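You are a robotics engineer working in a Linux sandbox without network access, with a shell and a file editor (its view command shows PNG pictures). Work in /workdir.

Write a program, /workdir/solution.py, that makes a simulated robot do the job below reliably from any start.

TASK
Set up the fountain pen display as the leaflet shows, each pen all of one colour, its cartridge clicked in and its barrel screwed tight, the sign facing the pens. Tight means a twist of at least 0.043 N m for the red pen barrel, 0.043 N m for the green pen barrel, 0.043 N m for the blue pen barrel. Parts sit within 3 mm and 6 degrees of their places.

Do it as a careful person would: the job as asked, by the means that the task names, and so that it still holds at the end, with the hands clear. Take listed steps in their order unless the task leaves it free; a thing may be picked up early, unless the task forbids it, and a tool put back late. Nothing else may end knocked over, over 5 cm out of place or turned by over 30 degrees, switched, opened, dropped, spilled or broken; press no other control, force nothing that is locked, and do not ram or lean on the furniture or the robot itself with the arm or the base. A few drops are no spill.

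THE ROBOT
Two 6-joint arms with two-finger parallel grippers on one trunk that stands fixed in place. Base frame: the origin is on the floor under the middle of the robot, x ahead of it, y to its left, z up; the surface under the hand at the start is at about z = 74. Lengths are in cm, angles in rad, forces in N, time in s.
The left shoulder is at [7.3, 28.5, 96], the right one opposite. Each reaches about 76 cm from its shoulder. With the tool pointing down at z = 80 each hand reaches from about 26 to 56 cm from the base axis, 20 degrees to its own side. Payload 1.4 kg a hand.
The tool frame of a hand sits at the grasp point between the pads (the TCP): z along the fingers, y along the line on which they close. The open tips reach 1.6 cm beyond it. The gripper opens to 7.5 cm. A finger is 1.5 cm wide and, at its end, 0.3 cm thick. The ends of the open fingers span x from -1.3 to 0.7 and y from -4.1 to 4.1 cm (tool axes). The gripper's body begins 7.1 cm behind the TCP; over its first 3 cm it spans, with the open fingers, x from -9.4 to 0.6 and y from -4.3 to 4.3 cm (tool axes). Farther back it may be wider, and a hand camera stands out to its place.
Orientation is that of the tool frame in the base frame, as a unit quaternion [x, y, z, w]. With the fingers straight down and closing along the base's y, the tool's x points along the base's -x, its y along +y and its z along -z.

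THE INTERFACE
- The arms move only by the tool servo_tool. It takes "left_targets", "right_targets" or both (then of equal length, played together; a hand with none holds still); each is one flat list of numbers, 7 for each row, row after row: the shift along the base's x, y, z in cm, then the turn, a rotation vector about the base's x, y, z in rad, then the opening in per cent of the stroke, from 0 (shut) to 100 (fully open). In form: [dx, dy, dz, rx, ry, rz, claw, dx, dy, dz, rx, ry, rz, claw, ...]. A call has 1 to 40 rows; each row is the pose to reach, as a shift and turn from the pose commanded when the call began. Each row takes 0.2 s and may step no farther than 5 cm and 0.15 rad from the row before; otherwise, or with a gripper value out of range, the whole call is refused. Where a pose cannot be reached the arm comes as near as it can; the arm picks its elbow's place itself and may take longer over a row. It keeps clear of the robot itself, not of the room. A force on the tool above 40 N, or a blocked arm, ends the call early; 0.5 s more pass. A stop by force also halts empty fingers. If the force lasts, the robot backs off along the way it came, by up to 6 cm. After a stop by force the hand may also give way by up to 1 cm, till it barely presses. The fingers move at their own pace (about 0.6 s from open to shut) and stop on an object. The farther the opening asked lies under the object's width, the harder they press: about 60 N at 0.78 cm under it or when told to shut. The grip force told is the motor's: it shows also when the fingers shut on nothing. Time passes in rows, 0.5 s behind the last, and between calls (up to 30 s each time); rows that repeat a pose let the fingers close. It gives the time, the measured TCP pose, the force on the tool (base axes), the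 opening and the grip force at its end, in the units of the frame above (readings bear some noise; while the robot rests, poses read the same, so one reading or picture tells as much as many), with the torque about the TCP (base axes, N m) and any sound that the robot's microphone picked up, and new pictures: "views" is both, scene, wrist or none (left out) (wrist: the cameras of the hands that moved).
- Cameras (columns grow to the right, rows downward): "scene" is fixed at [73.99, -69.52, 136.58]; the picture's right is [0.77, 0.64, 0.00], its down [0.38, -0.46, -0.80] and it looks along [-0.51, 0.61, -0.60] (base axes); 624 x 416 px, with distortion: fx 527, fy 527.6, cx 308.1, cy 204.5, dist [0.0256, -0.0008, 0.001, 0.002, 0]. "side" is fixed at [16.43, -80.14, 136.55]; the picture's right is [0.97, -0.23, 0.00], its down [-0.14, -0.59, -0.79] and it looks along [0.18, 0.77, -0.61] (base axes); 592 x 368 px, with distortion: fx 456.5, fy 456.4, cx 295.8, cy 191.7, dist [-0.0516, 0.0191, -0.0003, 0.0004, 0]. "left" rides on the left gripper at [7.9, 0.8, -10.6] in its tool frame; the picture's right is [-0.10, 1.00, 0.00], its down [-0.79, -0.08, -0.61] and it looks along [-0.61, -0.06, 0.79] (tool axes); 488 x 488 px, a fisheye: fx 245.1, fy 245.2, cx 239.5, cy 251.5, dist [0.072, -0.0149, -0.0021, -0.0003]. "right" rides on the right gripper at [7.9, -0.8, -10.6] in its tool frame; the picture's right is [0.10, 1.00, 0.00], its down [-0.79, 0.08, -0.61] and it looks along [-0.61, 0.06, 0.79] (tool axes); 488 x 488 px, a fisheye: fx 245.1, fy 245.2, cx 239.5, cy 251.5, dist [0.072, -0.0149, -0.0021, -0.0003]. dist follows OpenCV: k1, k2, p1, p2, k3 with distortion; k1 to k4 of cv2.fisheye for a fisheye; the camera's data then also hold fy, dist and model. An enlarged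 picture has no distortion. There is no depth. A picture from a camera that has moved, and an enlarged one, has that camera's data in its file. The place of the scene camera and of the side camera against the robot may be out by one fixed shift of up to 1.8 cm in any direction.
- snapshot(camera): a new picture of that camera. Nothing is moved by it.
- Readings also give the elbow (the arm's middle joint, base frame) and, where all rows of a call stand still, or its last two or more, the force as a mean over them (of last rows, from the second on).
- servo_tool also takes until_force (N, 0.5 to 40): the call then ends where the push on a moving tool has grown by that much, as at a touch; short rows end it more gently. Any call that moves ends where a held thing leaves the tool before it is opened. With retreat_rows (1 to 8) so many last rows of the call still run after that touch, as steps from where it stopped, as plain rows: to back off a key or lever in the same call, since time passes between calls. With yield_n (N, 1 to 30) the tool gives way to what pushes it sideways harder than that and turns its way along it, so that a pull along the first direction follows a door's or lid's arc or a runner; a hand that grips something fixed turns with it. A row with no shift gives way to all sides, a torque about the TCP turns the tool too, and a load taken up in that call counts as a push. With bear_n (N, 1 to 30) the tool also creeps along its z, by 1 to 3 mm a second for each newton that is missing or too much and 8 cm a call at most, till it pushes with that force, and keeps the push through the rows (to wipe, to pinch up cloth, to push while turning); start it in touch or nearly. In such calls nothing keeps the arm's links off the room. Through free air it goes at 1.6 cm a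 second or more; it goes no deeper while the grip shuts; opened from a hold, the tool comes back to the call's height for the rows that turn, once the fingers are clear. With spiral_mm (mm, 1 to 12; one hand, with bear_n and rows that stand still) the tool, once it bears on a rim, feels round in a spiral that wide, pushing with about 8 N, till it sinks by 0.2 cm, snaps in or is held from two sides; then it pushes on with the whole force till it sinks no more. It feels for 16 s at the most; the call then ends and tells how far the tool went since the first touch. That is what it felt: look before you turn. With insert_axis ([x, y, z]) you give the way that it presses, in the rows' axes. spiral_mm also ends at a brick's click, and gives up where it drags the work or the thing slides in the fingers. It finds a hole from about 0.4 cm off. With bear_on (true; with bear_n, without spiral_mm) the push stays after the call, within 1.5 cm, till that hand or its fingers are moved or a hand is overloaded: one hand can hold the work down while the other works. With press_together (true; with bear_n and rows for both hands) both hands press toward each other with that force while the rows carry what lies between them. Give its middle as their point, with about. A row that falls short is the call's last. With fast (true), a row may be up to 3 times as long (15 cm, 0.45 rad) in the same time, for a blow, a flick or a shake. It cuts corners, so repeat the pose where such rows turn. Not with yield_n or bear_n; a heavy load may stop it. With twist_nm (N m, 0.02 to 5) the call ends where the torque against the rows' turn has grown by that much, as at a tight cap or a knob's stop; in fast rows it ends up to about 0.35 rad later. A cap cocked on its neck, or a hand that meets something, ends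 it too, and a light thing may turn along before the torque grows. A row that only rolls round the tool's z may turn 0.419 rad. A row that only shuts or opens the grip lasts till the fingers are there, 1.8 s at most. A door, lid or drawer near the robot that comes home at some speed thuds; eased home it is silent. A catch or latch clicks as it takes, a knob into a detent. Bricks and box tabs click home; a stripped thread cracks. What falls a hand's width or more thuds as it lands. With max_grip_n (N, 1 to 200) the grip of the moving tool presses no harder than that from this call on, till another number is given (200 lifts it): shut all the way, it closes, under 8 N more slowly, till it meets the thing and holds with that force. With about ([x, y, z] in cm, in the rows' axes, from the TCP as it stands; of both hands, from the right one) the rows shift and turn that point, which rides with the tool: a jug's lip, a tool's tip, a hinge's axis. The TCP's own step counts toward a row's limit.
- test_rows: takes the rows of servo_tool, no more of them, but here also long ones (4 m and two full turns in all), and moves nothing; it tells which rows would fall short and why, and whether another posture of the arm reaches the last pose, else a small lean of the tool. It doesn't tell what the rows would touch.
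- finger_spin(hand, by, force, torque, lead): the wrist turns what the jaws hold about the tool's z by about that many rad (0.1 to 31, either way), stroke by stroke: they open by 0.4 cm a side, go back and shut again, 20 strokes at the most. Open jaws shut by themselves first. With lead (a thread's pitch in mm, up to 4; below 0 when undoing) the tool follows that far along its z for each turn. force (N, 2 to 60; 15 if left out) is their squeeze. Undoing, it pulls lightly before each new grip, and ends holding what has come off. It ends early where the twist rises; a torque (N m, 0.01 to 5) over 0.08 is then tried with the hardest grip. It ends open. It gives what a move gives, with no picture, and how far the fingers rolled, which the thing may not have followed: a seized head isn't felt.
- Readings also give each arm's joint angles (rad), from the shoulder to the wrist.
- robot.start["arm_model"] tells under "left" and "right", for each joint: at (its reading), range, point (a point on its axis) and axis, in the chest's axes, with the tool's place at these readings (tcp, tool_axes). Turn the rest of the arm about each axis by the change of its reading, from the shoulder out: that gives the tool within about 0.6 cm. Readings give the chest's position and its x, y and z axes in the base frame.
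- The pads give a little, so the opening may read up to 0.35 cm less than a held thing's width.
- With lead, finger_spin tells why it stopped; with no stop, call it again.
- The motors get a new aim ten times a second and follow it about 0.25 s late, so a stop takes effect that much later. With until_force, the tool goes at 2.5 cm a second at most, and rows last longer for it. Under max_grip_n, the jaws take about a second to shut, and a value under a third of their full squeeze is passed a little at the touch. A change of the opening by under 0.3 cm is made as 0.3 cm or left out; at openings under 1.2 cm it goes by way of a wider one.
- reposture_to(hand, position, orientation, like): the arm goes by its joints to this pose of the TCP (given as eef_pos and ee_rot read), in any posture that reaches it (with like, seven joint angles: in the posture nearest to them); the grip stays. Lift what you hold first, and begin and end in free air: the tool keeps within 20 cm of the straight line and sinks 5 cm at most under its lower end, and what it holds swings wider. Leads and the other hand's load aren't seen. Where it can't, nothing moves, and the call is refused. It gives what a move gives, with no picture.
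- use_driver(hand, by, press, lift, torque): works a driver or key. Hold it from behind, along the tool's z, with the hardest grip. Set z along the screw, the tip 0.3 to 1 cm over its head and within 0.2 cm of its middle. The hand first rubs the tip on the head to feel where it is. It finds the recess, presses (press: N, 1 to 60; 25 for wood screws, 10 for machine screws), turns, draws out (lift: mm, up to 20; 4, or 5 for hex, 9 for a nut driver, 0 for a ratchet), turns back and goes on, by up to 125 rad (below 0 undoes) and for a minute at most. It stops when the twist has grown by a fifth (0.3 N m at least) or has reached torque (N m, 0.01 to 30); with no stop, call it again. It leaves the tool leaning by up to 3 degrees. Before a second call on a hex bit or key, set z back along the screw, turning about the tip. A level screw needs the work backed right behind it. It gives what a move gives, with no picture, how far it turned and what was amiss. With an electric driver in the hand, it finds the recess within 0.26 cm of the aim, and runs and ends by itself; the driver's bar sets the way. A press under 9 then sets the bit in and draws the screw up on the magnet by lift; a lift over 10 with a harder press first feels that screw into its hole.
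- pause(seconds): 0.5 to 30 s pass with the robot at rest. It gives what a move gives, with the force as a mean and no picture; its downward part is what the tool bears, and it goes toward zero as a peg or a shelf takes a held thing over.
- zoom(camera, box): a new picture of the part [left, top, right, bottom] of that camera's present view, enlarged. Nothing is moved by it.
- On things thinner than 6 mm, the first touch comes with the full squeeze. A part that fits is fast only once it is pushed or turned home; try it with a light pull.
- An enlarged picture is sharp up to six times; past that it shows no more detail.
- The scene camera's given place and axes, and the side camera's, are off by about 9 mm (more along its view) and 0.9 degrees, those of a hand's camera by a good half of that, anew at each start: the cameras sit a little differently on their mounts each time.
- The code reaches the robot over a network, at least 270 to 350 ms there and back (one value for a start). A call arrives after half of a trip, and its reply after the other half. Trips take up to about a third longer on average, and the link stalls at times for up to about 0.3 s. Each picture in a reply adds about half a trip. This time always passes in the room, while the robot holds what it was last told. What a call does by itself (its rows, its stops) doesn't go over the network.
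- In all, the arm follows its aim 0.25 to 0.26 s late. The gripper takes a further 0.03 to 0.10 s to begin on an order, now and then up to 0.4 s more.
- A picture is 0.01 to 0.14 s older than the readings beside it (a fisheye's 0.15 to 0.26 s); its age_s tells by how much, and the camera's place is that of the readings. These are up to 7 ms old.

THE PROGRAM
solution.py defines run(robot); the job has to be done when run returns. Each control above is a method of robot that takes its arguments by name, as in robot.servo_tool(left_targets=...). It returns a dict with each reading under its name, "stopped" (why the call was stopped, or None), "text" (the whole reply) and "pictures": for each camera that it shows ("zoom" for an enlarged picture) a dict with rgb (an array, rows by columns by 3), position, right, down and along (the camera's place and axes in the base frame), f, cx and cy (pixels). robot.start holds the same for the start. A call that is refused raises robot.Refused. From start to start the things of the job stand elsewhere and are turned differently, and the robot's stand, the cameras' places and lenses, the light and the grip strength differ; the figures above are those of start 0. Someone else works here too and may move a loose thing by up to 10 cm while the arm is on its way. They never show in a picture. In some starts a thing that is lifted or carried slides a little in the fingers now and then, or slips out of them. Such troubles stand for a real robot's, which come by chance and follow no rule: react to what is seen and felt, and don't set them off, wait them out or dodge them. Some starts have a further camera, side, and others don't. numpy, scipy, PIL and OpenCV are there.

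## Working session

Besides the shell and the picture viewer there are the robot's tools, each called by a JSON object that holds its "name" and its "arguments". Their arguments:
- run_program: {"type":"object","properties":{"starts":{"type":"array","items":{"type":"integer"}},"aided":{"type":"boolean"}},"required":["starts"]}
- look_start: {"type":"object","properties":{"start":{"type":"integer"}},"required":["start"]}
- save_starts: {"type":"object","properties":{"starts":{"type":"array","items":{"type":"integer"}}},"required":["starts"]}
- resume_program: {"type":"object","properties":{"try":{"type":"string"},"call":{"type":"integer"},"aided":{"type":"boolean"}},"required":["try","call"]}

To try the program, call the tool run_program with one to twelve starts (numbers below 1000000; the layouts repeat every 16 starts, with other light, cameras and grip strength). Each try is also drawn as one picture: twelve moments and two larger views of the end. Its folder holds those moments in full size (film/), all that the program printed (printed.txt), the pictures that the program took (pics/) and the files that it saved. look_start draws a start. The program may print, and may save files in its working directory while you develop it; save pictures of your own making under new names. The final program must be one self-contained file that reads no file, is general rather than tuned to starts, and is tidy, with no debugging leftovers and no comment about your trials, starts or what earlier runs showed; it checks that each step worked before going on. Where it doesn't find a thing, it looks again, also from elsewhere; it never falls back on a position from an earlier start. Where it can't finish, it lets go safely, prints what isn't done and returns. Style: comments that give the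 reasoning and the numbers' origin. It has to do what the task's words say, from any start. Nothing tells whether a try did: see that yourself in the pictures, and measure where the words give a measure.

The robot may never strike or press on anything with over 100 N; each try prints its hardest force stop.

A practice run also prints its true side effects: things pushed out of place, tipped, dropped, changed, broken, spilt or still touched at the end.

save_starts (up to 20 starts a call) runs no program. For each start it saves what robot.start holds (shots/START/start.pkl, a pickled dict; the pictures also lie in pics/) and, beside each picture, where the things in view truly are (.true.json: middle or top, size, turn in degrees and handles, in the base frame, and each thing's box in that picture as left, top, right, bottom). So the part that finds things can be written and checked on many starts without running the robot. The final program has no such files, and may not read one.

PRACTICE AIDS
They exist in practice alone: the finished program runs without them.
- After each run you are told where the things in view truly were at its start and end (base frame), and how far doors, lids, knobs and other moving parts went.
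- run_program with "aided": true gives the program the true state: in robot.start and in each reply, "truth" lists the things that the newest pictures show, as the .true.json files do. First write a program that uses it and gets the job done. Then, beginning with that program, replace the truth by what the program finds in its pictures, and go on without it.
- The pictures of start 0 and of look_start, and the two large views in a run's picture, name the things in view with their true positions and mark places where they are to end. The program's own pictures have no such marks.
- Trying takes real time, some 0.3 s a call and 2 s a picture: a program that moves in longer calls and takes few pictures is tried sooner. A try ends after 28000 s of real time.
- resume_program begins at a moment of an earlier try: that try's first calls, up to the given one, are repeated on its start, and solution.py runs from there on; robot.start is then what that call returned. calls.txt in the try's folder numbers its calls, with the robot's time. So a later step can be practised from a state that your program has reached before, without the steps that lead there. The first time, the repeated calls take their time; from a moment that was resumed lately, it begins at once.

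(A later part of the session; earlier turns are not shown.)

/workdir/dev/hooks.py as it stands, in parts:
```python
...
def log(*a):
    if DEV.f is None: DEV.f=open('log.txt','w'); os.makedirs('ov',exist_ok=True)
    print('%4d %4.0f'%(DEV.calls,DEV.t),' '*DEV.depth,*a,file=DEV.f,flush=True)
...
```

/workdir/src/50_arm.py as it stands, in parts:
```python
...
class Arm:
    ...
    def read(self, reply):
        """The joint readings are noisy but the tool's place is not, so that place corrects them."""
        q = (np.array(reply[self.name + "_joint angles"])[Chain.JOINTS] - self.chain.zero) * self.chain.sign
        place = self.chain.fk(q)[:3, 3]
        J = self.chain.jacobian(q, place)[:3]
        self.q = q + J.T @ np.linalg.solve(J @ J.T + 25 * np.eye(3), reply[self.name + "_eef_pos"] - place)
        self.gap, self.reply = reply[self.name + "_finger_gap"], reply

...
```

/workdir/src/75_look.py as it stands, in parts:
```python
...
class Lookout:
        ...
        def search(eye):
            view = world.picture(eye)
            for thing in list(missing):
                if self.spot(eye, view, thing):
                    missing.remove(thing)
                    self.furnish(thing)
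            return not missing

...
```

View /workdir/runs/038_start182/film.png

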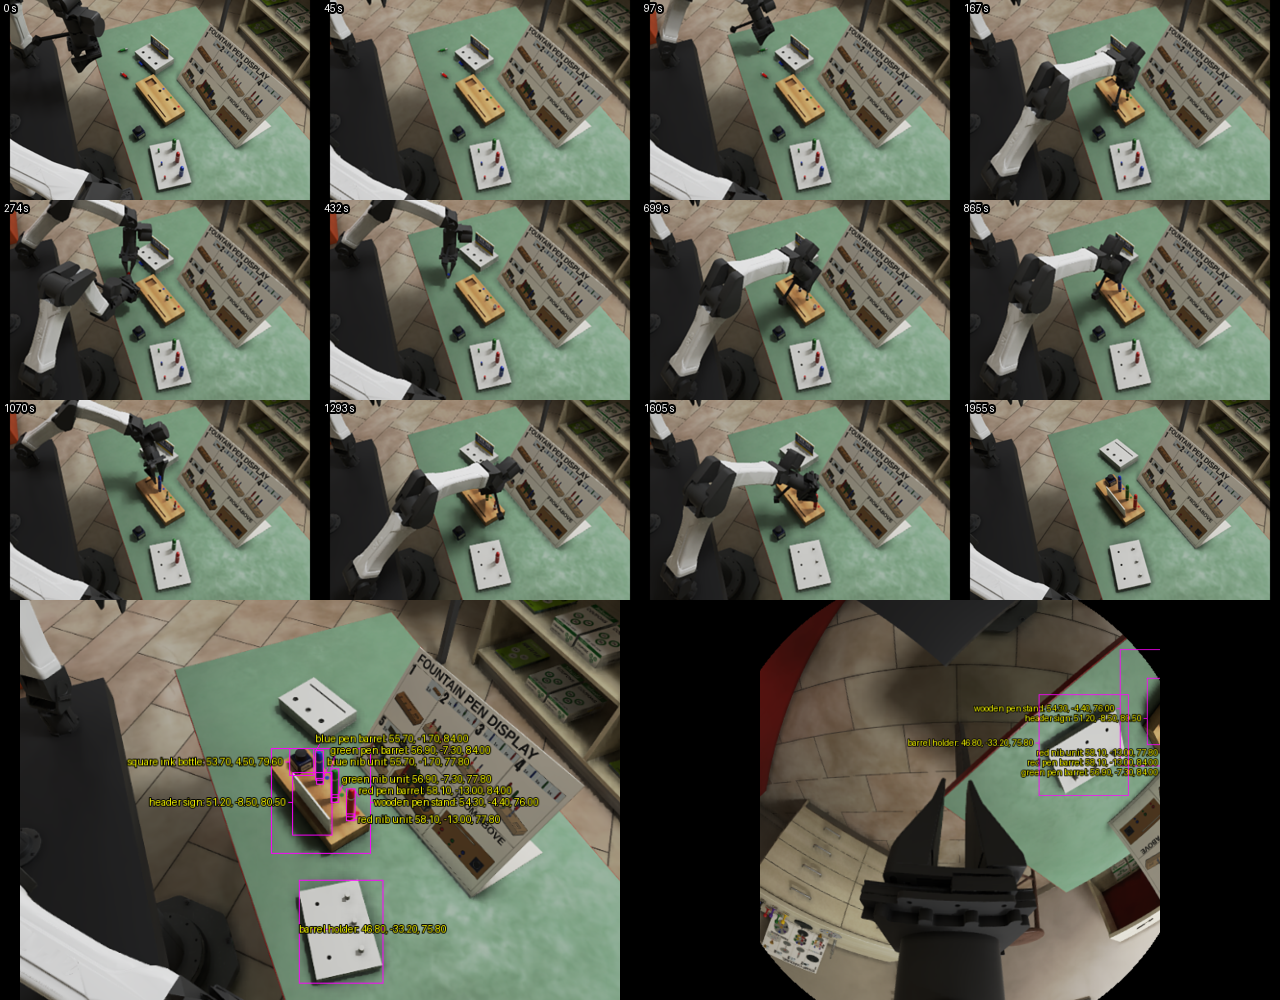

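```bash
cd /workdir && cat shots/6/*scene*.true.json 2>/dev/null | head -c 3000 || ls shots/6; ls shots/6 shots/6/*; grep -n "sign" runs/038_start182/log.txt | tail -30
```

```text
shots/6/start.pkl

shots/6:
pics
start.pkl

shots/6/pics:
000_left.json
000_left.png
000_left.true.json
000_right.json
000_right.png
000_right.true.json
000_scene.json
000_scene.png
000_scene.true.json
000_side.json
000_side.png
000_side.true.json
2175: 920 1818     > slide_in right sign
2179: 922 1824         right sees sign 0.84/76 su 1.5 d [ 0. -0.  0.] r [-0. -0. -0.]
2181: 923 1824         scene sees sign 0.97/69 su 1.2 d [0.2 0.  0.1] r [-0.  -0.   0.1]
2184: 924 1824         side sees sign 0.97/113 su 1.7 d [0.1 0.3 0.3] r [-0. -0. -0.]
2187: 926 1828         right sees sign 1.00/76 su 1.5 d [ 0. -0.  0.] r [-0. -0. -0.]
2189: 927 1828         scene sees sign 0.99/69 su 0.4 d [-0. -0. -0.] r [0. 0. 0.]
2192: 928 1828         side sees sign 0.90/113 su 0.8 d [-0.  0.  0.] r [-0.  0. -0.]
2195: 930 1832         right sees sign 1.00/76 su 1.3 d [ 0. -0.  0.] r [-0. -0. -0.]
2197: 931 1832         scene sees sign 0.99/69 su 0.5 d [ 0. -0. -0.] r [-0.  0.  0.]
2200: 932 1832         side sees sign 0.90/113 su 0.9 d [-0.   0.1  0.1] r [-0.  0. -0.]
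2203: 934 1836         right sees sign 0.87/76 su 1.3 d [ 0. -0.  0.] r [-0. -0. -0.]
2205: 935 1836         scene sees sign 0.99/69 su 1.3 d [ 0.1 -0.1 -0. ] r [-0.  0.  0.]
2208: 936 1836         side sees sign 0.92/114 su 0.7 d [-0.  0.  0.] r [ 0.  0. -0.]
2213: 940 1849        right sees sign 1.00/49 su 0.3 d [ 0.2 -0.3 -0. ] r [-0.3 -0.2  0. ]
2215: 941 1849        scene sees sign 1.00/48 su 1.3 d [-0.5 -1.3  0.5] r [ 0.1 -0.7  0.5]
2218: 942 1849        side sees sign 0.88/74 su 1.9 d [ 0.2  0.1 -0.6] r [ 0.1  0.3 -0.2]
2219: 942 1849    > press_in right sign
2220: 942 1849     > push_home right sign
2225: 945 1856     > rise right sign
2227: 946 1858     > inspect right sign
2228: 946 1858      > look_from_afar sign
2230: 947 1858         scene sees sign 0.97/65 su 0.8 d [ 0.6  0.1 -0.1] r [-3.6 -0.   0. ]
2233: 948 1858         side sees sign 0.97/121 su 0.5 d [-0.   0.   0.6] r [-0.1 -0.1  0.1]
2236: 949 1858        right sees sign 0.94/135 su 1.8 d [-0.5  0.6 -0.1] r [-0.1  0.1 -0.1]
2238: 950 1858        scene sees sign 0.94/69 su 1.0 d [ 0. -0.  0.] r [0. 0. 0.]
2241: 951 1858        side sees sign 0.98/126 su 0.6 d [-0.   0.   0.1] r [-0. -0.  0.]
2242: 951 1858      OFF sign aside 0.05 height 0.00 + 0.00 lean 3.8
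2375:1004 1936     scene sees sign 0.97/138 su 0.8 d [0.7 0.1 0. ] r [-3.7 -0.1  0. ]
2378:1005 1936     side sees sign 0.97/138 su 0.7 d [0.1 0.1 0.6] r [-0.1 -0.1  0. ]
2396:1011 1953    = sign [51.02 -8.91 76.77] yaw 101.8 lean 3.7 stand
```

```bash
cd /workdir && cat > dev/an40.py <<'E'
import sys,glob,re,pickle,numpy as np,math
for d in sorted(sum([glob.glob('runs/%s_*'%r) for r in sys.argv[1:]],[])):
    L=open(d+'/log.txt').read().split('\n')
    idx=[i for i,l in enumerate(L) if 'OFF sign' in l or 'OFF BAD sign' in l]
    out=[]
    for i in idx:
        j=i
        while 'inspect' not in L[j]: j-=1
        r=np.zeros(3)
        for l in L[j:i]:
            m=re.search(r'sees sign .* r \[(.*)\]',l)
            if m: r+=np.array(m[1].split(),float)
        out.append('%s rx %.1f'%(L[i].split('OFF')[1],r[0]))
    # start lean
    s=[l for l in L if '= sign' in l]
    print(d[5:],out, '| start',s[0].split('yaw')[1] if s else '')
E
python dev/an40.py 032 033 038
```

```text
032_start114 [' sign aside 0.06 height -0.22 + 0.00 lean 0.7 rx -1.1'] | start  -84.4 lean 3.0 nib holder
032_start116 [' sign aside 0.02 height -0.02 + 0.00 lean 0.0 rx 0.1'] | start  -93.0 lean 3.1 nib holder
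032_start118 [' sign aside 0.05 height 0.13 + 0.00 lean 2.7 rx -2.8'] | start  -72.4 lean 3.0 nib holder
032_start119 [] | start  -83.0 lean 3.0 nib holder
032_start124 [' sign aside 0.04 height -0.34 + 0.00 lean 1.3 rx -1.2'] | start  -106.0 lean 3.0 nib holder
032_start126 [' sign aside 0.02 height -0.02 + 0.00 lean 0.2 rx 0.1'] | start  -112.2 lean 3.0 nib holder
032_start129 [' sign aside 0.05 height -0.03 + 0.00 lean 0.2 rx -0.2'] | start  -86.0 lean 2.9 nib holder
032_start130 [' sign aside 0.01 height -0.04 + 0.00 lean 0.0 rx 0.0'] | start  -84.4 lean 3.0 nib holder
032_start134 [' sign aside 0.01 height -0.03 + 0.00 lean 0.0 rx 0.1'] | start  -72.4 lean 3.0 nib holder
032_start135 [' sign aside 0.05 height -0.05 + 0.00 lean 0.2 rx -0.0'] | start  -82.5 lean 3.0 nib holder
032_start140 [' sign aside 0.04 height -0.02 + 0.00 lean 3.6 rx 3.7'] | start  -106.4 lean 3.0 nib holder
032_start142 [' sign aside 0.02 height -0.01 + 0.00 lean 0.1 rx 0.1'] | start  -112.3 lean 3.0 nib holder
033_start145 [' sign aside 0.08 height -0.03 + 0.00 lean 2.5 rx -2.3'] | start  -86.4 lean 3.0 nib holder
033_start146 [' sign aside 0.03 height -0.01 + 0.00 lean 1.9 rx 1.9'] | start  -84.4 lean 3.0 nib holder
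033_start147 [' sign aside 0.10 height -0.00 + 0.00 lean 3.7 rx 3.7'] | start  -60.2 lean 3.0 nib holder
033_start148 [' sign aside 0.02 height -0.04 + 0.00 lean 0.4 rx 0.1'] | start  -93.2 lean 3.0 nib holder
033_start149 [' sign aside 0.06 height -0.05 + 0.00 lean 0.1 rx 0.0'] | start  -84.5 lean 3.0 nib holder
033_start150 [' sign aside 0.03 height -0.02 + 0.00 lean 0.3 rx 0.0'] | start  -72.5 lean 3.0 nib holder
033_start151 [' sign aside 0.04 height -0.05 + 0.00 lean 0.2 rx -0.0'] | start  -83.1 lean 3.0 nib holder
033_start152 [' sign aside 0.02 height 0.02 + 0.00 lean 0.2 rx -0.1'] | start  -60.5 lean 3.0 nib holder
033_start155 [' sign aside 0.02 height -0.03 + 0.00 lean 0.1 rx 0.0'] | start  -90.2 lean 3.0 nib holder
033_start156 [] | start  -106.0 lean 3.0 nib holder
033_start157 [' BAD sign aside 0.60 height 0.28 + 0.00 lean 1.3 rx -0.7'] | start  -68.5 lean 3.0 nib holder
033_start158 [' sign aside 0.02 height -0.05 + 0.00 lean 0.2 rx 0.0'] | start  -112.2 lean 3.0 nib holder
038_start160 [' sign aside 0.02 height 0.15 + 0.00 lean 0.6 rx -0.1'] | start  -100.9 lean 3.0 nib holder
038_start161 [' sign aside 0.07 height -0.01 + 0.00 lean 0.4 rx -0.4'] | start  -86.3 lean 2.9 nib holder
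038_start162 [' sign aside 0.00 height -0.03 + 0.00 lean 0.2 rx 0.2'] | start  -84.5 lean 3.0 nib holder
038_start163 [' sign aside 0.03 height -0.01 + 0.00 lean 0.2 rx -0.1'] | start  -59.9 lean 3.0 nib holder
038_start166 [' sign aside 0.10 height 0.15 + 0.00 lean 3.3 rx 3.3'] | start  -72.4 lean 3.0 nib holder
038_start167 [' sign aside 0.05 height -0.04 + 0.00 lean 0.0 rx 0.1'] | start  -82.8 lean 3.0 nib holder
038_start169 [' sign aside 0.03 height -0.05 + 0.00 lean 0.2 rx 0.2'] | start  -91.2 lean 3.0 nib holder
038_start172 [' sign aside 0.01 height -0.02 + 0.00 lean 0.2 rx -0.2'] | start  -105.9 lean 3.0 nib holder
038_start174 [' sign aside 0.04 height -0.04 + 0.00 lean 0.1 rx 0.1'] | start  -112.2 lean 3.0 nib holder
038_start175 [' sign aside 0.03 height -0.03 + 0.00 lean 0.0 rx -0.0'] | start  -87.2 lean 3.0 nib holder
038_start182 [' sign aside 0.05 height 0.00 + 0.00 lean 3.8 rx -3.8'] | start  -71.9 lean 3.0 nib holder
038_start188 [' sign aside 0.03 height -0.03 + 0.00 lean 0.2 rx 0.0'] | start  -105.8 lean 3.0 nib holder
```

```bash
cd /workdir && for s in 160 161 162 163 166 167 169 172 174 175 182 188; do echo "== $s"; grep -nE "TROUBLE|OFF BAD|ANCHOR|HANGS|TW " runs/038_start$s/log.txt | cut -c1-150; done
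```

```text
== 160
973: 465  886    TW 3.17
981: 467  896       ANCHOR left False [1.7 0.9 1.1] [-5 -4 -2 -6 -5 -5]
1206: 567 1142    TW 3.10
1214: 570 1154       ANCHOR right False [0.9 1.3 2. ] [ 5 -6 -2  2  0  6]
1403: 655 1373    TW 3.14
1411: 657 1383       ANCHOR right False [1.1 2.  0.7] [ 4 -7  4 -1 -5  4]
== 161
509: 242  459   TROUBLE the right hand shut to 1.44 cm on the blue nib unit
1376: 602 1083    TW 3.11
1580: 702 1341    TW 3.15
1838: 813 1620    TW 3.12
1846: 815 1631       ANCHOR left False [0.4 0.1 4.1] [ -2 -23  25 -20  -8  -2]
== 162
430: 222  422   TROUBLE the green nib unit is not where it was
940: 443  759   TROUBLE the blue cartridge does not go into its place
1384: 656 1198    TW 3.12
1392: 658 1207       ANCHOR left False [2.4 0.8 9. ] [  4 -22  14 -13   2   6]
1584: 758 1459    TW 3.21
1608: 769 1485     ANCHOR left False [ 0.5 -1.   0.2] [ -2   6 -12  10   0   1]
1803: 867 1715    TW 3.10
1811: 869 1723       ANCHOR left False [ 1.8 -1.5  1.5] [-2 -4  0 -7  3  2]
1989: 944 1836   TROUBLE the bottle does not go into its place
== 163
133:  57  118   TROUBLE the right hand does not get to where it aims
454: 219  414   TROUBLE the right hand shut to 1.43 cm on the blue nib unit
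1127: 519  955    TW 3.11
1135: 521  965       ANCHOR left False [ 0.7 -0.   2. ] [-5 -2 -6  4 -6 -6]
1348: 623 1219    TW 3.10
1356: 625 1228       ANCHOR left False [ 2.3  0.6 -0.1] [-5  8 -9  1  1 -1]
1467: 665 1291     OFF BAD blue barrel aside 0.81 height -0.57 + 0.01 lean 0.2
1468: 665 1291   TROUBLE the blue barrel does not sit right
1553: 719 1462    TW 3.11
1654: 760 1537       ANCHOR right False [ 3.2 -1.6  2.7] [-8 -4 -9  4  3 -1]
== 166
213:  91  155   TROUBLE the right hand does not get to where it aims
463: 209  353   TROUBLE the blue nib unit is not where it was
1185: 520  939    TW 3.13
1193: 522  949       ANCHOR left False [ 0.9 -0.5  0.8] [-7 -9  5 -7 -7 -5]
1426: 633 1213    TW 3.14
1453: 647 1248     ANCHOR right False [-1.7 -3.1  1.9] [-6 -8  5  8 -7 -3]
1622: 735 1474    TW 3.12
1630: 737 1484       ANCHOR right False [0.9 1.2 1.4] [  0 -13   8  -8  -8   1]
== 167
733: 312  540   TROUBLE the right arm did not get there: stopped in row 2 (right hand): the arm was blocked; the commanded pose is now the measured on
749: 321  556      ANCHOR right False [-0.9 -0.1 -0.4] [ -5 -10  12 -11  -5  -6]
903: 378  642   TROUBLE the right hand does not get to where it aims
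1507: 618 1090    TW 3.25
1601: 646 1141   TROUBLE the green barrel rests on the cartridge
1703: 675 1172   TROUBLE the green barrel rests on the cartridge
1906: 773 1420    TW 3.18
2127: 876 1687    TW 3.13
2168: 891 1722      ANCHOR left False [1.1 0.4 4.4] [ 5 -7 -3  5 11  2]
== 169
1065: 468  863    TW 3.14
1073: 471  876       ANCHOR right False [-0.2  2.3  2.9] [  5 -14  14  -8  -1   4]
1270: 562 1118    TW 3.11
1278: 564 1128       ANCHOR left False [1.1 1.9 1.7] [-1 -6 -3 -7 -4  3]
1468: 652 1369    TW 3.13
1500: 665 1398     ANCHOR left False [-0.9  0.2 -4.4] [ 1 12 -6  5  6  4]
== 172
1259: 540 1084    TW 3.10
1267: 542 1093       ANCHOR left False [1.6 1.2 1. ] [-3  3 -8  0 -3 -4]
1506: 652 1376    TW 3.11
1514: 654 1387       ANCHOR left False [ 1.9  1.3 -0.8] [-4  2  0 -9 -4 -3]
1731: 752 1638    TW 3.12
1739: 754 1647       ANCHOR right False [ 1.9 -0.6  1.2] [  6   4 -10   3   2  -1]
== 174
256: 115  228   TROUBLE the left arm did not get there: stopped in row 10 (left hand): the held thing left the tool; the commanded pose is now the mea
272: 124  243       ANCHOR left False [ 0.1 -2.1 -0.1] [-6 -9 10 -4 -2 -5]
336: 169  329   TROUBLE the right hand shut to 1.43 cm on the red nib unit
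1272: 573 1079    TW 3.12
1280: 575 1088       ANCHOR left False [ 0.4 -0.5  0.3] [-4 -3  2 -2 -2  4]
1512: 676 1339    TW 3.11
1539: 690 1375     ANCHOR right False [ 0.9 -2.   0.9] [-6  3 -8  8  1 -1]
1707: 766 1576    TW 3.12
1715: 768 1587       ANCHOR right False [ 1.3  0.5 -0.1] [ 2  2 -1  0 -6 -1]
== 175
368: 167  311   TROUBLE the blue nib unit is not where it was
1230: 514  889    TW 3.12
1238: 516  899       ANCHOR right False [-1.2  2.7  3.2] [  4 -16  17  -9  -5  -1]
1450: 615 1151    TW 3.12
1458: 617 1161       ANCHOR left False [1.1 0.9 1.5] [ -6 -12   4 -11  -7   2]
1679: 713 1404    TW 3.11
1687: 715 1416       ANCHOR left False [-0.8 -1.4 -2.5] [-1  5  7  1  1  4]
== 182
1428: 596 1099    TW 3.16
1436: 598 1108       ANCHOR left False [-0.  -2.4  0.5] [ -7 -14  13  -7  -3  -3]
1534: 629 1156   TROUBLE the green barrel rests on the cartridge
1708: 687 1238   TROUBLE the right hand does not get to where it aims
1819: 761 1445    TW 3.10
1846: 775 1482     ANCHOR right False [-0.  -2.9 -0.9] [-7  2 -1  4 -7 -3]
2066: 874 1726    TW 3.14
2074: 876 1737       ANCHOR right False [1.3 1.7 1.2] [  4 -10   5  -4  -5   3]
== 188
136:  62  129   TROUBLE the left arm cannot reach along its way
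354: 153  282   TROUBLE the blue nib unit is not where it was
1157: 493  917    TW 3.15
1165: 495  927       ANCHOR left False [1.3 1.6 1.7] [-3 -1 -7 -2 -7 -6]
1344: 584 1173    TW 3.16
1352: 586 1182       ANCHOR left False [ 0.3 -0.5  2.2] [-4 -6 -3  2 -2  1]
1544: 674 1410    TW 3.10
1552: 676 1420       ANCHOR right False [ 0.8 -0.2  1. ] [ 2  0 -4  1 -1 -5]
```

```bash
cd /workdir && dev/F 038_start163 1425 1500; echo ......; dev/F 038_start163 105 150
```

```text
 651 1269 right sees stand 1.00/196 d [-0.1 0.3 -0] r [0.1 -0 0]
 651 1269 right sees blue nib unit 0.74/51 d [0 -0 -0] r [-0 0 0]
 651 1269 right sees blue barrel 1.00/54 d [0.1 -0 0] r [0 0.1 0]
 652 1269 scene sees stand 1.00/127 d [0 0 0] r [0 -0 0]
 652 1269 scene sees blue nib unit 0.99/52 d [0 0 0] r [-0 -0 -0.3]
 652 1269 scene sees blue barrel 0.92/25 d [-0.2 -0.4 -0.7] r [-0.4 1.6 0]
 653 1269 side sees stand 1.00/71 d [-0 0 0] r [-0 -0 -0]
 653 1269 side sees blue nib unit 0.80/21 d [-0 0 0] r [0 -0 -0]
 653 1269 side sees blue barrel 1.00/16 d [-0.5 1.1 0.4] r [0.3 -0.6 0]
 653 1269 height -0.03 [-0.05 0.19 0.57]
 653 1269 > scrub
 654 1280 right 36 rows at [42.3 -15 86.2] miss mm [-0.4 -1.1 -5.5]
 654 1280 > probe right blue barrel
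 655 1281 right 4 rows at [42.3 -15 86.2] miss mm [-0.3 -0 -0.2]
 656 1281 right sees nib holder 1.00/29 d [-0 -0.6 0] r [-0.1 -0 0]
 656 1281 right MISSES barrel holder 0.76/91
 656 1281 right sees blue barrel 0.99/59 d [0.3 -0.1 0.6] r [0.3 -0.3 -0]
 657 1281 scene sees stand 1.00/129 d [0 0 0] r [0 0 0]
 657 1281 scene sees blue nib unit 0.97/37 d [-0 -0 -0] r [-0 -0 -0.2]
 657 1281 scene sees blue barrel 0.92/27 d [1.5 1.5 -2.3] r [0.2 -0.1 -0]
 658 1281 side sees stand 1.00/68 d [-0 0 0] r [-0 -0 -0]
 658 1281 height -0.57 [0.16 -0.23 0.03]
 658 1281 > press_in right blue barrel
 658 1281 > push_home right blue barrel
 659 1285 right 4 rows at [42.4 -15 86.3] miss mm [0.2 -0.4 -0.3]
 660 1286 right 4 rows at [42.4 -15 86.3] miss mm [0.2 -0 0.4]
 660 1286 > let_go right
 661 1288 right grip (2.86,) -> gap 2.86 force 0.1
 661 1288 > rise right blue barrel
 662 1291 right 12 rows at [42.3 -15.1 91.1] miss mm [-2.2 -1.1 -6.5]
 662 1291 > inspect right blue barrel
 663 1291 right MISSES barrel holder 0.78/24
 663 1291 right sees stand 1.00/205 d [-0.5 0.5 1] r [0.2 0 -0.1]
 663 1291 right MISSES blue nib unit 0.40/24
 663 1291 right sees blue barrel 0.94/89 d [-0.1 -1.9 1.6] r [-0.2 0.8 -0]
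 664 1291 scene sees stand 1.00/141 d [0 0 0] r [0 -0 -0]
 664 1291 scene sees blue nib unit 0.96/26 d [0 0 0] r [-0 0 -0.1]
 664 1291 scene sees blue barrel 0.94/72 d [-0.1 -1.2 -1.1] r [0.2 -0.7 -0]
 665 1291 side sees stand 1.00/103 d [-0 0 0] r [-0 -0 -0]
 665 1291 side sees blue nib unit 0.77/25 d [-0 0 0] r [0 0 0.2]
 665 1291 side sees blue barrel 0.86/26 d [-1.2 9.2 0.2] r [0.2 -0.1 -0]
 665 1291 OFF BAD blue barrel aside 0.81 height -0.57 + 0.01 lean 0.2
 665 1291 TROUBLE the blue barrel does not sit right
 665 1291 > recover blue barrel 1
 665 1291 > free_hands blue barrel
 665 1291 > back_off right
 668 1298 right 10 rows at [42.3 -15.2 95.8] miss mm [0.7 -1.6 -3.7]
 668 1298 > track stand
 669 1298 scene sees stand 1.00/215 d [-0 -0 0] r [0 0 -0]
 669 1298 > track nib holder
 670 1298 > track barrel holder
 671 1298 > sees blue barrel
 671 1298 > go_and_see right [41.84 -15.25 83.74]
 672 1301 right 5 rows at [38.7 -16.4 95] miss mm [1.7 -1.2 -2.4]
 673 1301 > recognise right <sol.View object at 0x7f59f54ca850> stand
 673 1301 right sees stand 1.00/202 d [-0.8 -1 -0.2] r [-0 -0.2 -0]
 674 1301 right sees blue barrel 0.99/92 d [1 7.6 3.8] r [-0.6 1.2 -0]
 674 1301 > install blue barrel
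 674 1301 > screw blue barrel
 674 1301 > reach_for right blue barrel grip(tilt 38 w 1.55 span 1.55 c 0.0) 2.95
 675 1307 right 18 rows at [42.5 -15.4 94] miss mm [-2 -1.2 0.6]
 676 1307 right sees blue nib unit 0.89/28 d [-0.7 0.4 0] r [0.4 -0.1 0.5]
 676 1307 right sees blue barrel 1.00/89 d [0.2 -1.5 0.9] r [0.5 -1.5 0.3]
 676 1307 > close_in right [0 0 1.6] 0.23
 677 1310 right 8 rows at [42.8 -15 90.6] miss mm [2 0.9 2.7]
 678 1310 right MISSES stand 0.78/97
 678 1310 right sees blue barrel 0.99/90 d [0.6 0.8 -0.9] r [-0 -0.1 -0]
 679 1314 right 10 rows at [42.5 -15 85.9] miss mm [-0.6 0.6 -0.2]
 680 1316 right grip (0, 20) -> gap 1.50 force 16.2
......
 47 83 CHECKPOINT 0 47
 47 83 > persist green nib unit
 47 83 > install green nib unit
 47 83 > fetch green nib unit
 47 83 > pick right green nib unit grip(tilt -90 w 1.26 span 1.26 c 0.5) 2.76
 47 83 > reach_for right green nib unit grip(tilt -90 w 1.26 span 1.26 c 0.5) 2.76
 48 106 right 20 rows at [37.4 -9.1 82] miss mm [1.9 1.1 2]
 49 106 right MISSES stand 0.13/16
 49 106 right sees green nib unit 0.93/91 d [-2 -0.3 0.9] r [0.3 0.2 3.8]
 49 106 > close_in right [0 0 1.6] 0.25
 50 109 right 9 rows at [37.2 -9.5 79.4] miss mm [1.3 -3.6 11.1]
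 51 109 right MISSES stand 0.13/16
 51 109 right roll -2.2
 51 109 right sees green nib unit 0.77/133 d [-0.1 0.4 0] r [0.1 -0 -0.1]
 52 112 right 6 rows at [37.2 -9.5 79.3] miss mm [1.2 -3.8 10.5]
 53 112 right MISSES stand 0.00/16
 53 112 right roll -1.6
 53 112 right sees green nib unit 0.83/91 d [0.6 -0.3 0.3] r [0.1 -0.2 -0.1]
 54 115 right 7 rows at [37.3 -9.6 79.3] miss mm [1.9 -4.2 10.9]
 55 115 right MISSES stand 0.14/15
 55 115 right roll -1.4
 55 115 right sees green nib unit 0.73/133 d [0.1 -0.3 0] r [0 -0 -0]
 56 118 right 6 rows at [37.3 -9.6 79.3] miss mm [2 -4.1 10.4]
 57 118 right MISSES stand 0.00/15
 57 118 right roll -0.9
 57 118 right sees green nib unit 0.74/91 d [-0 -0.5 -0.1] r [0.1 -0 0.1]
 57 118 TROUBLE the right hand does not get to where it aims
 57 118 > recover green nib unit 1
 57 118 > free_hands green nib unit
 57 118 > back_off right
 60 123 right 10 rows at [37.1 -9.7 84] miss mm [-2 -1.8 -3.2]
 60 123 > track stand
 61 123 scene MISSES stand 0.05/318
 63 123 scene sees stand 1.00/318 d [0 0 0] r [-0 -0 0]
 63 123 > track nib holder
 64 123 > track barrel holder
 65 123 > sees green nib unit
 65 123 > go_and_see right [37.38 -10.07 74.82]
 66 128 right 4 rows at [36.7 -8.5 82] miss mm [0.4 0.7 4.1]
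 67 128 right sees stand 1.00/96 d [0 0.1 0] r [-0 -0.1 0.1]
 67 128 right sees green nib unit 0.94/91 d [0.9 -0.1 0.7] r [-0.1 -0.1 -0.3]
 67 128 > install green nib unit
```

```bash
cd /workdir && dev/F 038_start166 185 225; echo ......; dev/F 038_start166 440 490; echo ......;  dev/F 038_start188 110 150; echo .....; dev/F 038_start188 335 375
```

```text
 79 143 side sees green nib unit 0.83/70 d [-0.1 0 0.1] r [-0.1 0 -0]
 80 147 right 8 rows at [57.1 -7.3 86] miss mm [2.1 0.8 7.6]
 81 147 right sees stand 1.00/306 d [0 -0.1 0.2] r [-0 -0 0]
 81 147 right sees green nib unit 0.95/94 d [-0 -0 -0] r [0 0 0]
 82 147 scene sees stand 1.00/105 d [-0 0 0.1] r [0 -0 -0]
 82 147 scene roll 0.3
 82 147 scene sees green nib unit 0.90/87 d [-0.1 0.2 0.1] r [0 0 -0]
 83 147 side sees stand 1.00/296 d [-0 0 -0] r [-0 0 0]
 83 147 side sees green nib unit 0.91/70 d [-0.6 -0.1 0.1] r [-1.3 0.6 -1.5]
 84 151 right 6 rows at [56.7 -7.4 84.6] miss mm [-1.1 -1 -5.8]
 85 151 right sees stand 1.00/283 d [-0 0.1 -0.2] r [0 0 -0]
 85 151 right sees green nib unit 0.93/96 d [0.2 -0.2 0.2] r [0.4 -0.6 0.6]
 86 151 scene sees stand 1.00/102 d [0 -0 0.1] r [0 -0 -0]
 86 151 scene roll 1.3
 86 151 scene sees green nib unit 0.93/87 d [0.1 -0.1 -0] r [0.2 -0.2 0.1]
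 87 151 side sees stand 1.00/281 d [-0 0 -0] r [-0 0 0]
 87 151 side sees green nib unit 0.83/73 d [0.1 -0 0.1] r [-0 0.1 -0.2]
 88 155 right 8 rows at [56.9 -7.3 85.9] miss mm [0.8 0.5 6.5]
 89 155 right sees stand 1.00/305 d [-0.1 -0 0.1] r [-0 -0 0]
 89 155 right sees green nib unit 0.96/94 d [-0 0.1 0] r [0 -0 0]
 90 155 scene roll 0.4
 90 155 scene sees green nib unit 0.92/85 d [-0 -0 -0] r [0.1 -0.1 0]
 91 155 side sees stand 1.00/298 d [-0 0 -0] r [-0 0 0]
 91 155 side sees green nib unit 0.85/72 d [-0 -0.1 -0] r [-0 0 -0.1]
 91 155 TROUBLE the right hand does not get to where it aims
 91 155 > recover green nib unit 1
 91 155 > free_hands green nib unit
 91 155 > back_off right
 94 161 right 11 rows at [56.7 -7.4 90.3] miss mm [-1 -1 -6.2]
 94 161 > track stand
 95 161 scene sees stand 1.00/179 d [-0 -0 0] r [-0 0 -0]
 95 161 > track nib holder
 98 161 side sees nib holder 1.00/216 d [-0 -0 -0.1] r [-0 -0 0]
 98 161 > track barrel holder
 100 161 right sees stand 1.00/74 d [0.3 0.3 0.5] r [-0 -0.1 0]
 100 161 right sees nib holder 1.00/53 d [-0 0.1 -0] r [-0 0 -0]
......
 195 325 left 4 rows at [54.3 18.3 76.5] miss mm [-8 -2.8 -4.5]
 196 326 left 4 rows at [54.3 18.4 76.5] miss mm [-8.2 -2.7 -4.6]
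 197 328 left 4 rows at [54.7 18.6 76.6] miss mm [-4.7 -0.6 -2.7]
 198 330 left 4 rows at [55.4 18.7 76.9] miss mm [-1.4 -0.8 -0.3]
 199 331 left 4 rows at [56.1 19 76.9] miss mm [-1.9 0.1 -0.3]
 200 333 left 4 rows at [57 19.2 77] miss mm [0.3 -0.6 1.3]
 201 334 left 4 rows at [57.5 19.3 77] miss mm [0 -1 1.1]
 202 336 left 4 rows at [55.8 18.9 76.3] miss mm [-2.1 -0.2 -6]
 203 340 left 14 rows at [55.6 18.8 82] miss mm [-3.7 -1 -8.8]
 204 345 left 21 rows at [23.1 50 99.1] miss mm [0.5 -0 1.2]
 204 345 > track nib holder
 205 345 > pick left blue nib unit grip(tilt -78 w 1.26 span 1.26 c 0.1) 2.76
 205 345 > reach_for left blue nib unit grip(tilt -78 w 1.26 span 1.26 c 0.1) 2.76
 206 353 left 20 rows at [54.5 20.3 81.7] miss mm [1.7 -0.9 4.1]
 207 353 left sees nib holder 1.00/26 d [0.9 0.9 -0.4] r [0.2 -0.1 -0.1]
 207 353 left MISSES blue nib unit 0.17/133
 208 353 scene MISSES blue nib unit 0.27/91
 209 353 side sees stand 1.00/50 d [-0 0 -0] r [-0 0 -0]
 209 353 side sees nib holder 1.00/123 d [0.1 0.1 0] r [0 -0 -0]
 209 353 side MISSES blue nib unit 0.17/91
 209 353 TROUBLE the blue nib unit is not where it was
 209 353 > recover blue nib unit 1
 209 353 > free_hands blue nib unit
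 209 353 > back_off left
 212 359 left 11 rows at [54.2 20.2 86.1] miss mm [-1.5 -0.5 -5.1]
 212 359 > track stand
 213 359 scene sees stand 1.00/265 d [-0 -0 -0] r [-0 0 -0]
 213 359 > track nib holder
 214 359 > track barrel holder
 215 359 > sees blue nib unit
 215 359 > go_and_see left [54.14 21.01 74.71]
 216 362 left 4 rows at [53.8 20.6 81.9] miss mm [1 -0.4 -0.3]
 217 362 left MISSES blue nib unit 0.12/133
 218 362 scene MISSES blue nib unit 0.26/91
 219 362 side sees stand 1.00/50 d [-0 0 -0] r [-0 0 -0]
 219 362 side sees nib holder 1.00/123 d [0 0 -0] r [0 -0 -0]
 219 362 side MISSES blue nib unit 0.17/91
 219 362 > stands blue nib unit
 219 362 > sees blue nib unit
 219 362 > go_and_see right [55.82 -1.51 78.48]
 220 371 left 19 rows at [23.1 50.1 99.2] miss mm [0.8 1.1 1.7]
 221 377 right 25 rows at [54.1 -2 85.6] miss mm [-0.7 -2.1 2.6]
 222 377 > recognise right <sol.View object at 0x7fbc5c21ea30> stand
......
 45 80 > reach_for right red nib unit grip(tilt -65 w 1.26 span 1.26 c 2.4) 2.76
 46 98 right 29 rows at [63.5 -5.1 82] miss mm [-1.6 -0.8 2.5]
 47 98 right roll 14.3
 47 98 right sees red nib unit 0.88/133 d [0.8 4.5 5.8] r [-0.9 -0.5 0.4]
 47 98 > close_in right [0 0 1.6] 0.25
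 48 102 right 9 rows at [64.2 -5 78.7] miss mm [1.9 1.3 3.7]
 49 102 right roll 2.2
 49 102 right sees red nib unit 0.85/133 d [1.8 0.8 1.8] r [-0.2 -0.4 0.1]
 50 105 right 8 rows at [64.2 -5 78.3] miss mm [-0 0.5 -0.3]
 51 105 right roll 0.9
 51 105 right sees red nib unit 0.81/133 d [-0.1 0.4 -0.3] r [-0.2 -0.1 -0]
 52 108 right 7 rows at [64.2 -4.8 76.3] miss mm [1.3 0.7 7.2]
 52 108 > shut_on right red nib unit grip(tilt -65 w 1.26 span 1.26 c 2.4)
 53 110 right grip (0, 45) -> gap 1.14 force 44.7
 54 113 right 9 rows at [64.2 -4.9 79.3] miss mm [-2.8 -1.4 -12.9]
 55 113 right sees red nib unit 0.80/107 d [-0.3 -1.6 2.3] r [-0.8 -0.8 0.5]
 55 113 > hand_over right red nib unit {(<sol.Grip object at 0x7fce1f464590>, 3): np.float64(1.1282325454353326), (<sol.Grip object at 0x7fc
 56 118 right 11 rows at [50.3 10 87.9] miss mm [3.3 0.5 -0.9]
 57 118 right sees red nib unit 0.79/106 d [-0 -0 0.5] r [0.1 0 0.1]
 60 129 left 28 rows at [43.7 16.3 89.3] miss mm [-0.1 1.1 -1.6]
 61 129 right sees red nib unit 0.76/109 d [0 -0 0.3] r [0.1 -0 -0.1]
 62 129 left sees stand 1.00/50 d [1 1.8 -0.2] r [0 -0 -0.1]
 62 129 left roll 24.2
 62 129 left sees red nib unit 0.97/122 d [-4.5 1.1 1.7] r [0.8 -0 0.1]
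 62 129 > close_in left [-1.15 1.1 -0.19] 0.15
 62 129 TROUBLE the left arm cannot reach along its way
 62 129 > recover red nib unit 1
 62 129 > free_hands red nib unit
 62 129 > back_off left
 65 135 left 10 rows at [40.5 19.8 90.6] miss mm [0.2 -0.7 0.4]
 65 135 > back_off right
 68 140 right 10 rows at [49.8 10 91.7] miss mm [-2.1 -0.4 -7]
 68 140 > track stand
 69 140 scene sees stand 1.00/318 d [-0 0 0] r [0 -0 -0]
 69 140 > track nib holder
 70 140 > track barrel holder
 72 140 right sees red nib unit 0.89/99 d [1.6 0.6 0.5] r [-0.6 0.5 0.2]
 72 140 > install red nib unit
.....
 147 267 scene sees stand 1.00/160 d [0 0 0] r [-0 0 0]
 147 267 scene sees red nib unit 0.87/105 d [-0.1 -0 -0] r [-0 -0 0.2]
 148 267 side sees stand 1.00/181 d [0 -0 0] r [0 -0 -0]
 148 267 side sees red nib unit 0.89/105 d [0 -0 -0] r [0.1 0 -0.1]
 148 267 OFF red nib unit aside 0.01 height -0.01 + 0.00 lean 0.1
 148 267 CHECKPOINT 1 148
 148 267 > persist blue nib unit
 148 267 > install blue nib unit
 148 267 > fetch blue nib unit
 148 267 > pick left blue nib unit grip(tilt -102 w 1.26 span 1.26 c 0.1) 2.76
 148 267 > reach_for left blue nib unit grip(tilt -102 w 1.26 span 1.26 c 0.1) 2.76
 150 282 left 41 rows at [50.9 36 81.6] miss mm [0.2 1.1 3.9]
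 151 282 left MISSES blue nib unit 0.00/91
 152 282 scene sees nib holder 1.00/70 d [0 0 0] r [0 -0 -0]
 152 282 scene MISSES blue nib unit 0.01/94
 153 282 side MISSES blue nib unit 0.00/133
 153 282 TROUBLE the blue nib unit is not where it was
 153 282 > recover blue nib unit 1
 153 282 > free_hands blue nib unit
 153 282 > back_off left
 156 289 left 11 rows at [50.8 35.9 86] miss mm [-1.8 -1.3 -5.7]
 156 289 > track stand
 157 289 scene sees stand 1.00/294 d [-0 -0 -0] r [0 -0 -0]
 157 289 > track nib holder
 158 289 scene sees nib holder 1.00/204 d [-0 -0 -0] r [-0 0 0]
 158 289 > track barrel holder
 159 289 > sees blue nib unit
 159 289 > go_and_see left [51.53 34.84 74.79]
 160 292 left 4 rows at [50.5 37.9 80.5] miss mm [-0.6 -0.1 5.5]
 161 292 left MISSES blue nib unit 0.00/91
 162 292 scene sees nib holder 1.00/70 d [0 0 0] r [0 -0 -0]
 162 292 scene MISSES blue nib unit 0.01/94
 163 292 side MISSES blue nib unit 0.00/133
 163 292 > stands blue nib unit
 163 292 > sees blue nib unit
 163 292 > go_and_see right [45.09 -10 78.47]
```

```bash
cd /workdir && dev/F 038_start162 1895 1990 | grep -v "sees stand"; echo ......; dev/F 038_start167 705 735
```

```text
 905 1777 > rise left sign
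 906 1779 left 7 rows at [55.5 8.4 87.6] miss mm [0 0.3 0.1]
 906 1779 > inspect left sign
 906 1779 > look_from_afar sign
 907 1779 scene MISSES barrel holder 0.78/33
 907 1779 scene sees sign 0.97/104 d [-0.1 1 1.7] r [-0.5 -0.7 -0.6]
 908 1779 side sees sign 0.97/129 d [-0 -1 -1.2] r [0.6 0.5 0.2]
 909 1779 left sees sign 1.00/138 d [-0.1 0.1 -0.1] r [-0 0 0.1]
 910 1779 scene MISSES barrel holder 0.78/36
 910 1779 scene sees sign 0.96/112 d [0 0.1 0] r [-0 -0.1 -0]
 911 1779 side sees nib holder 1.00/15 d [-0 0 -0] r [-0 0 -0]
 911 1779 side sees sign 0.98/130 d [0.1 0 -0.1] r [0.1 0.1 0]
 911 1779 OFF sign aside 0.00 height -0.03 + 0.00 lean 0.2
 911 1779 CHECKPOINT 10 911
 911 1779 > persist bottle
 911 1779 > install bottle
 911 1779 > fetch bottle
 911 1779 > pick left bottle grip(tilt 59 w 2.64 span 2.64 c 4.1) 4.14
 911 1779 > reach_for left bottle grip(tilt 59 w 2.64 span 2.64 c 4.1) 4.14
 912 1789 left 30 rows at [59.4 -15.3 84.7] miss mm [-2.2 0.6 -1.1]
 913 1789 left sees bottle 0.94/150 d [-0.4 2.2 0.7] r [-0.1 -0.1 -0.1]
 913 1789 > close_in left [0 0 1.6] 0.25
 914 1792 left 8 rows at [59.8 -15.3 81.8] miss mm [2.5 0 3.9]
 915 1792 left sees bottle 0.92/150 d [0.8 2.4 0.3] r [-0.1 -0.2 -0.3]
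 916 1795 left 4 rows at [59.6 -15.1 79.5] miss mm [1 0.7 -0.7]
 916 1795 > shut_on left bottle grip(tilt 59 w 2.64 span 2.64 c 4.1)
 917 1797 left grip (0, 45) -> gap 2.54 force 41.2
 918 1800 left 9 rows at [59.3 -14.9 81.8] miss mm [-4.3 3.5 -21.4]
 919 1800 left sees bottle 0.84/140 d [-0.2 -0.8 -0.3] r [0 0.4 0.1]
 919 1800 > set_in left bottle
 920 1806 left 26 rows at [58.5 20.9 87.2] miss mm [2.1 -0.6 10]
 921 1806 left sees bottle 0.79/141 d [0.1 -0.2 0.5] r [0 0 0.2]
 922 1806 left sees bottle 0.87/138 d [-0 -0.1 -0] r [-0 -0 0]
 923 1806 scene sees bottle 0.94/92 d [-1.2 0.5 0.1] r [-0.1 -0.1 -0.2]
 924 1806 side sees bottle 0.99/127 d [0.1 0.2 0.1] r [0 0 -0.1]
 924 1806 > slide_in left bottle
 924 1806 > close_in left [0 0 1.5] 0.12
 925 1812 left 8 rows at [58.6 20.9 85] miss mm [0.6 0.7 2]
 926 1812 left sees barrel holder 1.00/36 d [0.4 -0.7 0] r [-0 0 0]
 926 1812 left sees bottle 0.85/139 d [-0 0 -0] r [0 0 -0]
 927 1812 scene sees bottle 0.97/106 d [-0.2 0.3 0.1] r [-0 -0 -0]
 928 1812 side sees bottle 0.97/121 d [-0 0 -0] r [-0 0 -0]
 929 1816 left 7 rows at [58.5 20.9 84.7] miss mm [0.3 1.1 -1]
 930 1816 left sees barrel holder 1.00/37 d [0.1 -0.2 0.1] r [-0 0 0]
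 930 1816 left sees bottle 0.82/139 d [-0 0 -0] r [0 0 0]
 931 1816 scene sees bottle 0.86/70 d [-0.1 0 -0] r [-0 -0 0]
 932 1816 side sees bottle 0.97/121 d [0 0 -0] r [-0 0 -0]
 933 1820 left 7 rows at [58.5 20.8 84.8] miss mm [0.4 -0.4 0.3]
 934 1820 left sees barrel holder 1.00/37 d [-0.1 -0 -0.1] r [-0 -0 -0]
 934 1820 left sees bottle 0.82/139 d [-0 0 -0] r [0 0 0]
 935 1820 scene sees bottle 0.97/106 d [0.1 0.2 -0] r [0 0 0]
 936 1820 side sees bottle 0.96/120 d [-0 0 -0] r [-0 0 -0]
 937 1824 left 6 rows at [58.5 20.9 84.1] miss mm [-0.1 0.7 1]
 938 1830 left 28 rows at [59.1 20.8 83.8] miss mm [9.2 -2.3 11.9]
 939 1832 left 3 rows at [59.2 20.8 83.9] miss mm [0.5 -0.1 1.6]
 940 1832 left sees bottle 0.81/150 d [-0.4 0.4 -2.1] r [1.5 1.8 -0.1]
 941 1832 scene sees bottle 0.91/92 d [-1.1 0.6 -0.2] r [-0.2 -0.2 -0.2]
 942 1832 side sees bottle 0.99/125 d [-0 0.1 0] r [-0 -0 -0]
 943 1836 left 6 rows at [58.7 20.8 85.3] miss mm [-4 -0.4 -7.3]
 944 1836 left sees bottle 0.78/153 d [0.1 0.2 -0.2] r [0.1 0 0.2]
 944 1836 TROUBLE the bottle does not go into its place
 944 1836 > recover bottle 1
......
 299 522 scene sees red nib unit 0.93/88 d [-0 0 -0] r [-0 0 -0]
 299 522 scene sees red cartridge 1.00/32 d [-0.1 0 0] r [-0 0 -0]
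 300 522 side sees stand 1.00/175 d [0 -0 0] r [0 -0 0]
 300 522 side sees red nib unit 0.96/40 d [-0 -0 0] r [0 0 0]
 301 526 right 7 rows at [64.6 4.9 83.7] miss mm [0.5 -1.2 -2]
 301 526 > settle right red cartridge
 301 526 > probe right red cartridge
 302 528 right 4 rows at [64.5 4.9 83.1] miss mm [-1.2 -0.5 -6.1]
 303 528 right sees stand 1.00/92 d [0.3 -0.8 -0.7] r [0 -0.2 0]
 303 528 right sees red nib unit 0.94/58 d [0.1 -0.1 -0.1] r [-0 0 0.1]
 303 528 right sees red cartridge 1.00/27 d [0 -0 -0] r [0 0 0]
 304 528 scene sees stand 1.00/73 d [-0 -0 -0] r [0 0 0]
 304 528 scene sees red nib unit 0.94/72 d [-0 -0 -0] r [0 -0 -0.1]
 305 528 side sees stand 1.00/172 d [0 -0 0] r [0 -0 0]
 305 528 height -0.78 [-0.07 -0.06 0.12]
 305 528 > press_in right red cartridge
 305 528 > push_home right red cartridge
 306 532 right 4 rows at [64.5 4.9 83.1] miss mm [-0.3 -0.6 -2]
 307 533 right 2 rows at [64.5 4.8 83] miss mm [0.1 -0.7 -1.6]
 308 534 right 2 rows at [64.4 4.9 82.8] miss mm [-0.8 0.4 -1.7]
 309 535 right 2 rows at [64.4 4.9 82.6] miss mm [-0.8 0.3 -1.8]
 310 536 right 2 rows at [64.3 4.9 82.4] miss mm [-0.8 -0.3 -1.9]
 311 538 right 2 rows at [64.1 4.8 82.1] miss mm [-1.8 -0.5 -3.3]
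 312 540 !! servo_tool stopped in row 2 (right hand): the arm was blocked; the commanded pose is now the measured one 
 312 540 STOCK right
 312 540 TROUBLE the right arm did not get there: stopped in row 2 (right hand): the arm was blocked; the commanded pose is now the measured
 312 540 > recover red cartridge 1
 312 540 > free_hands red cartridge
```

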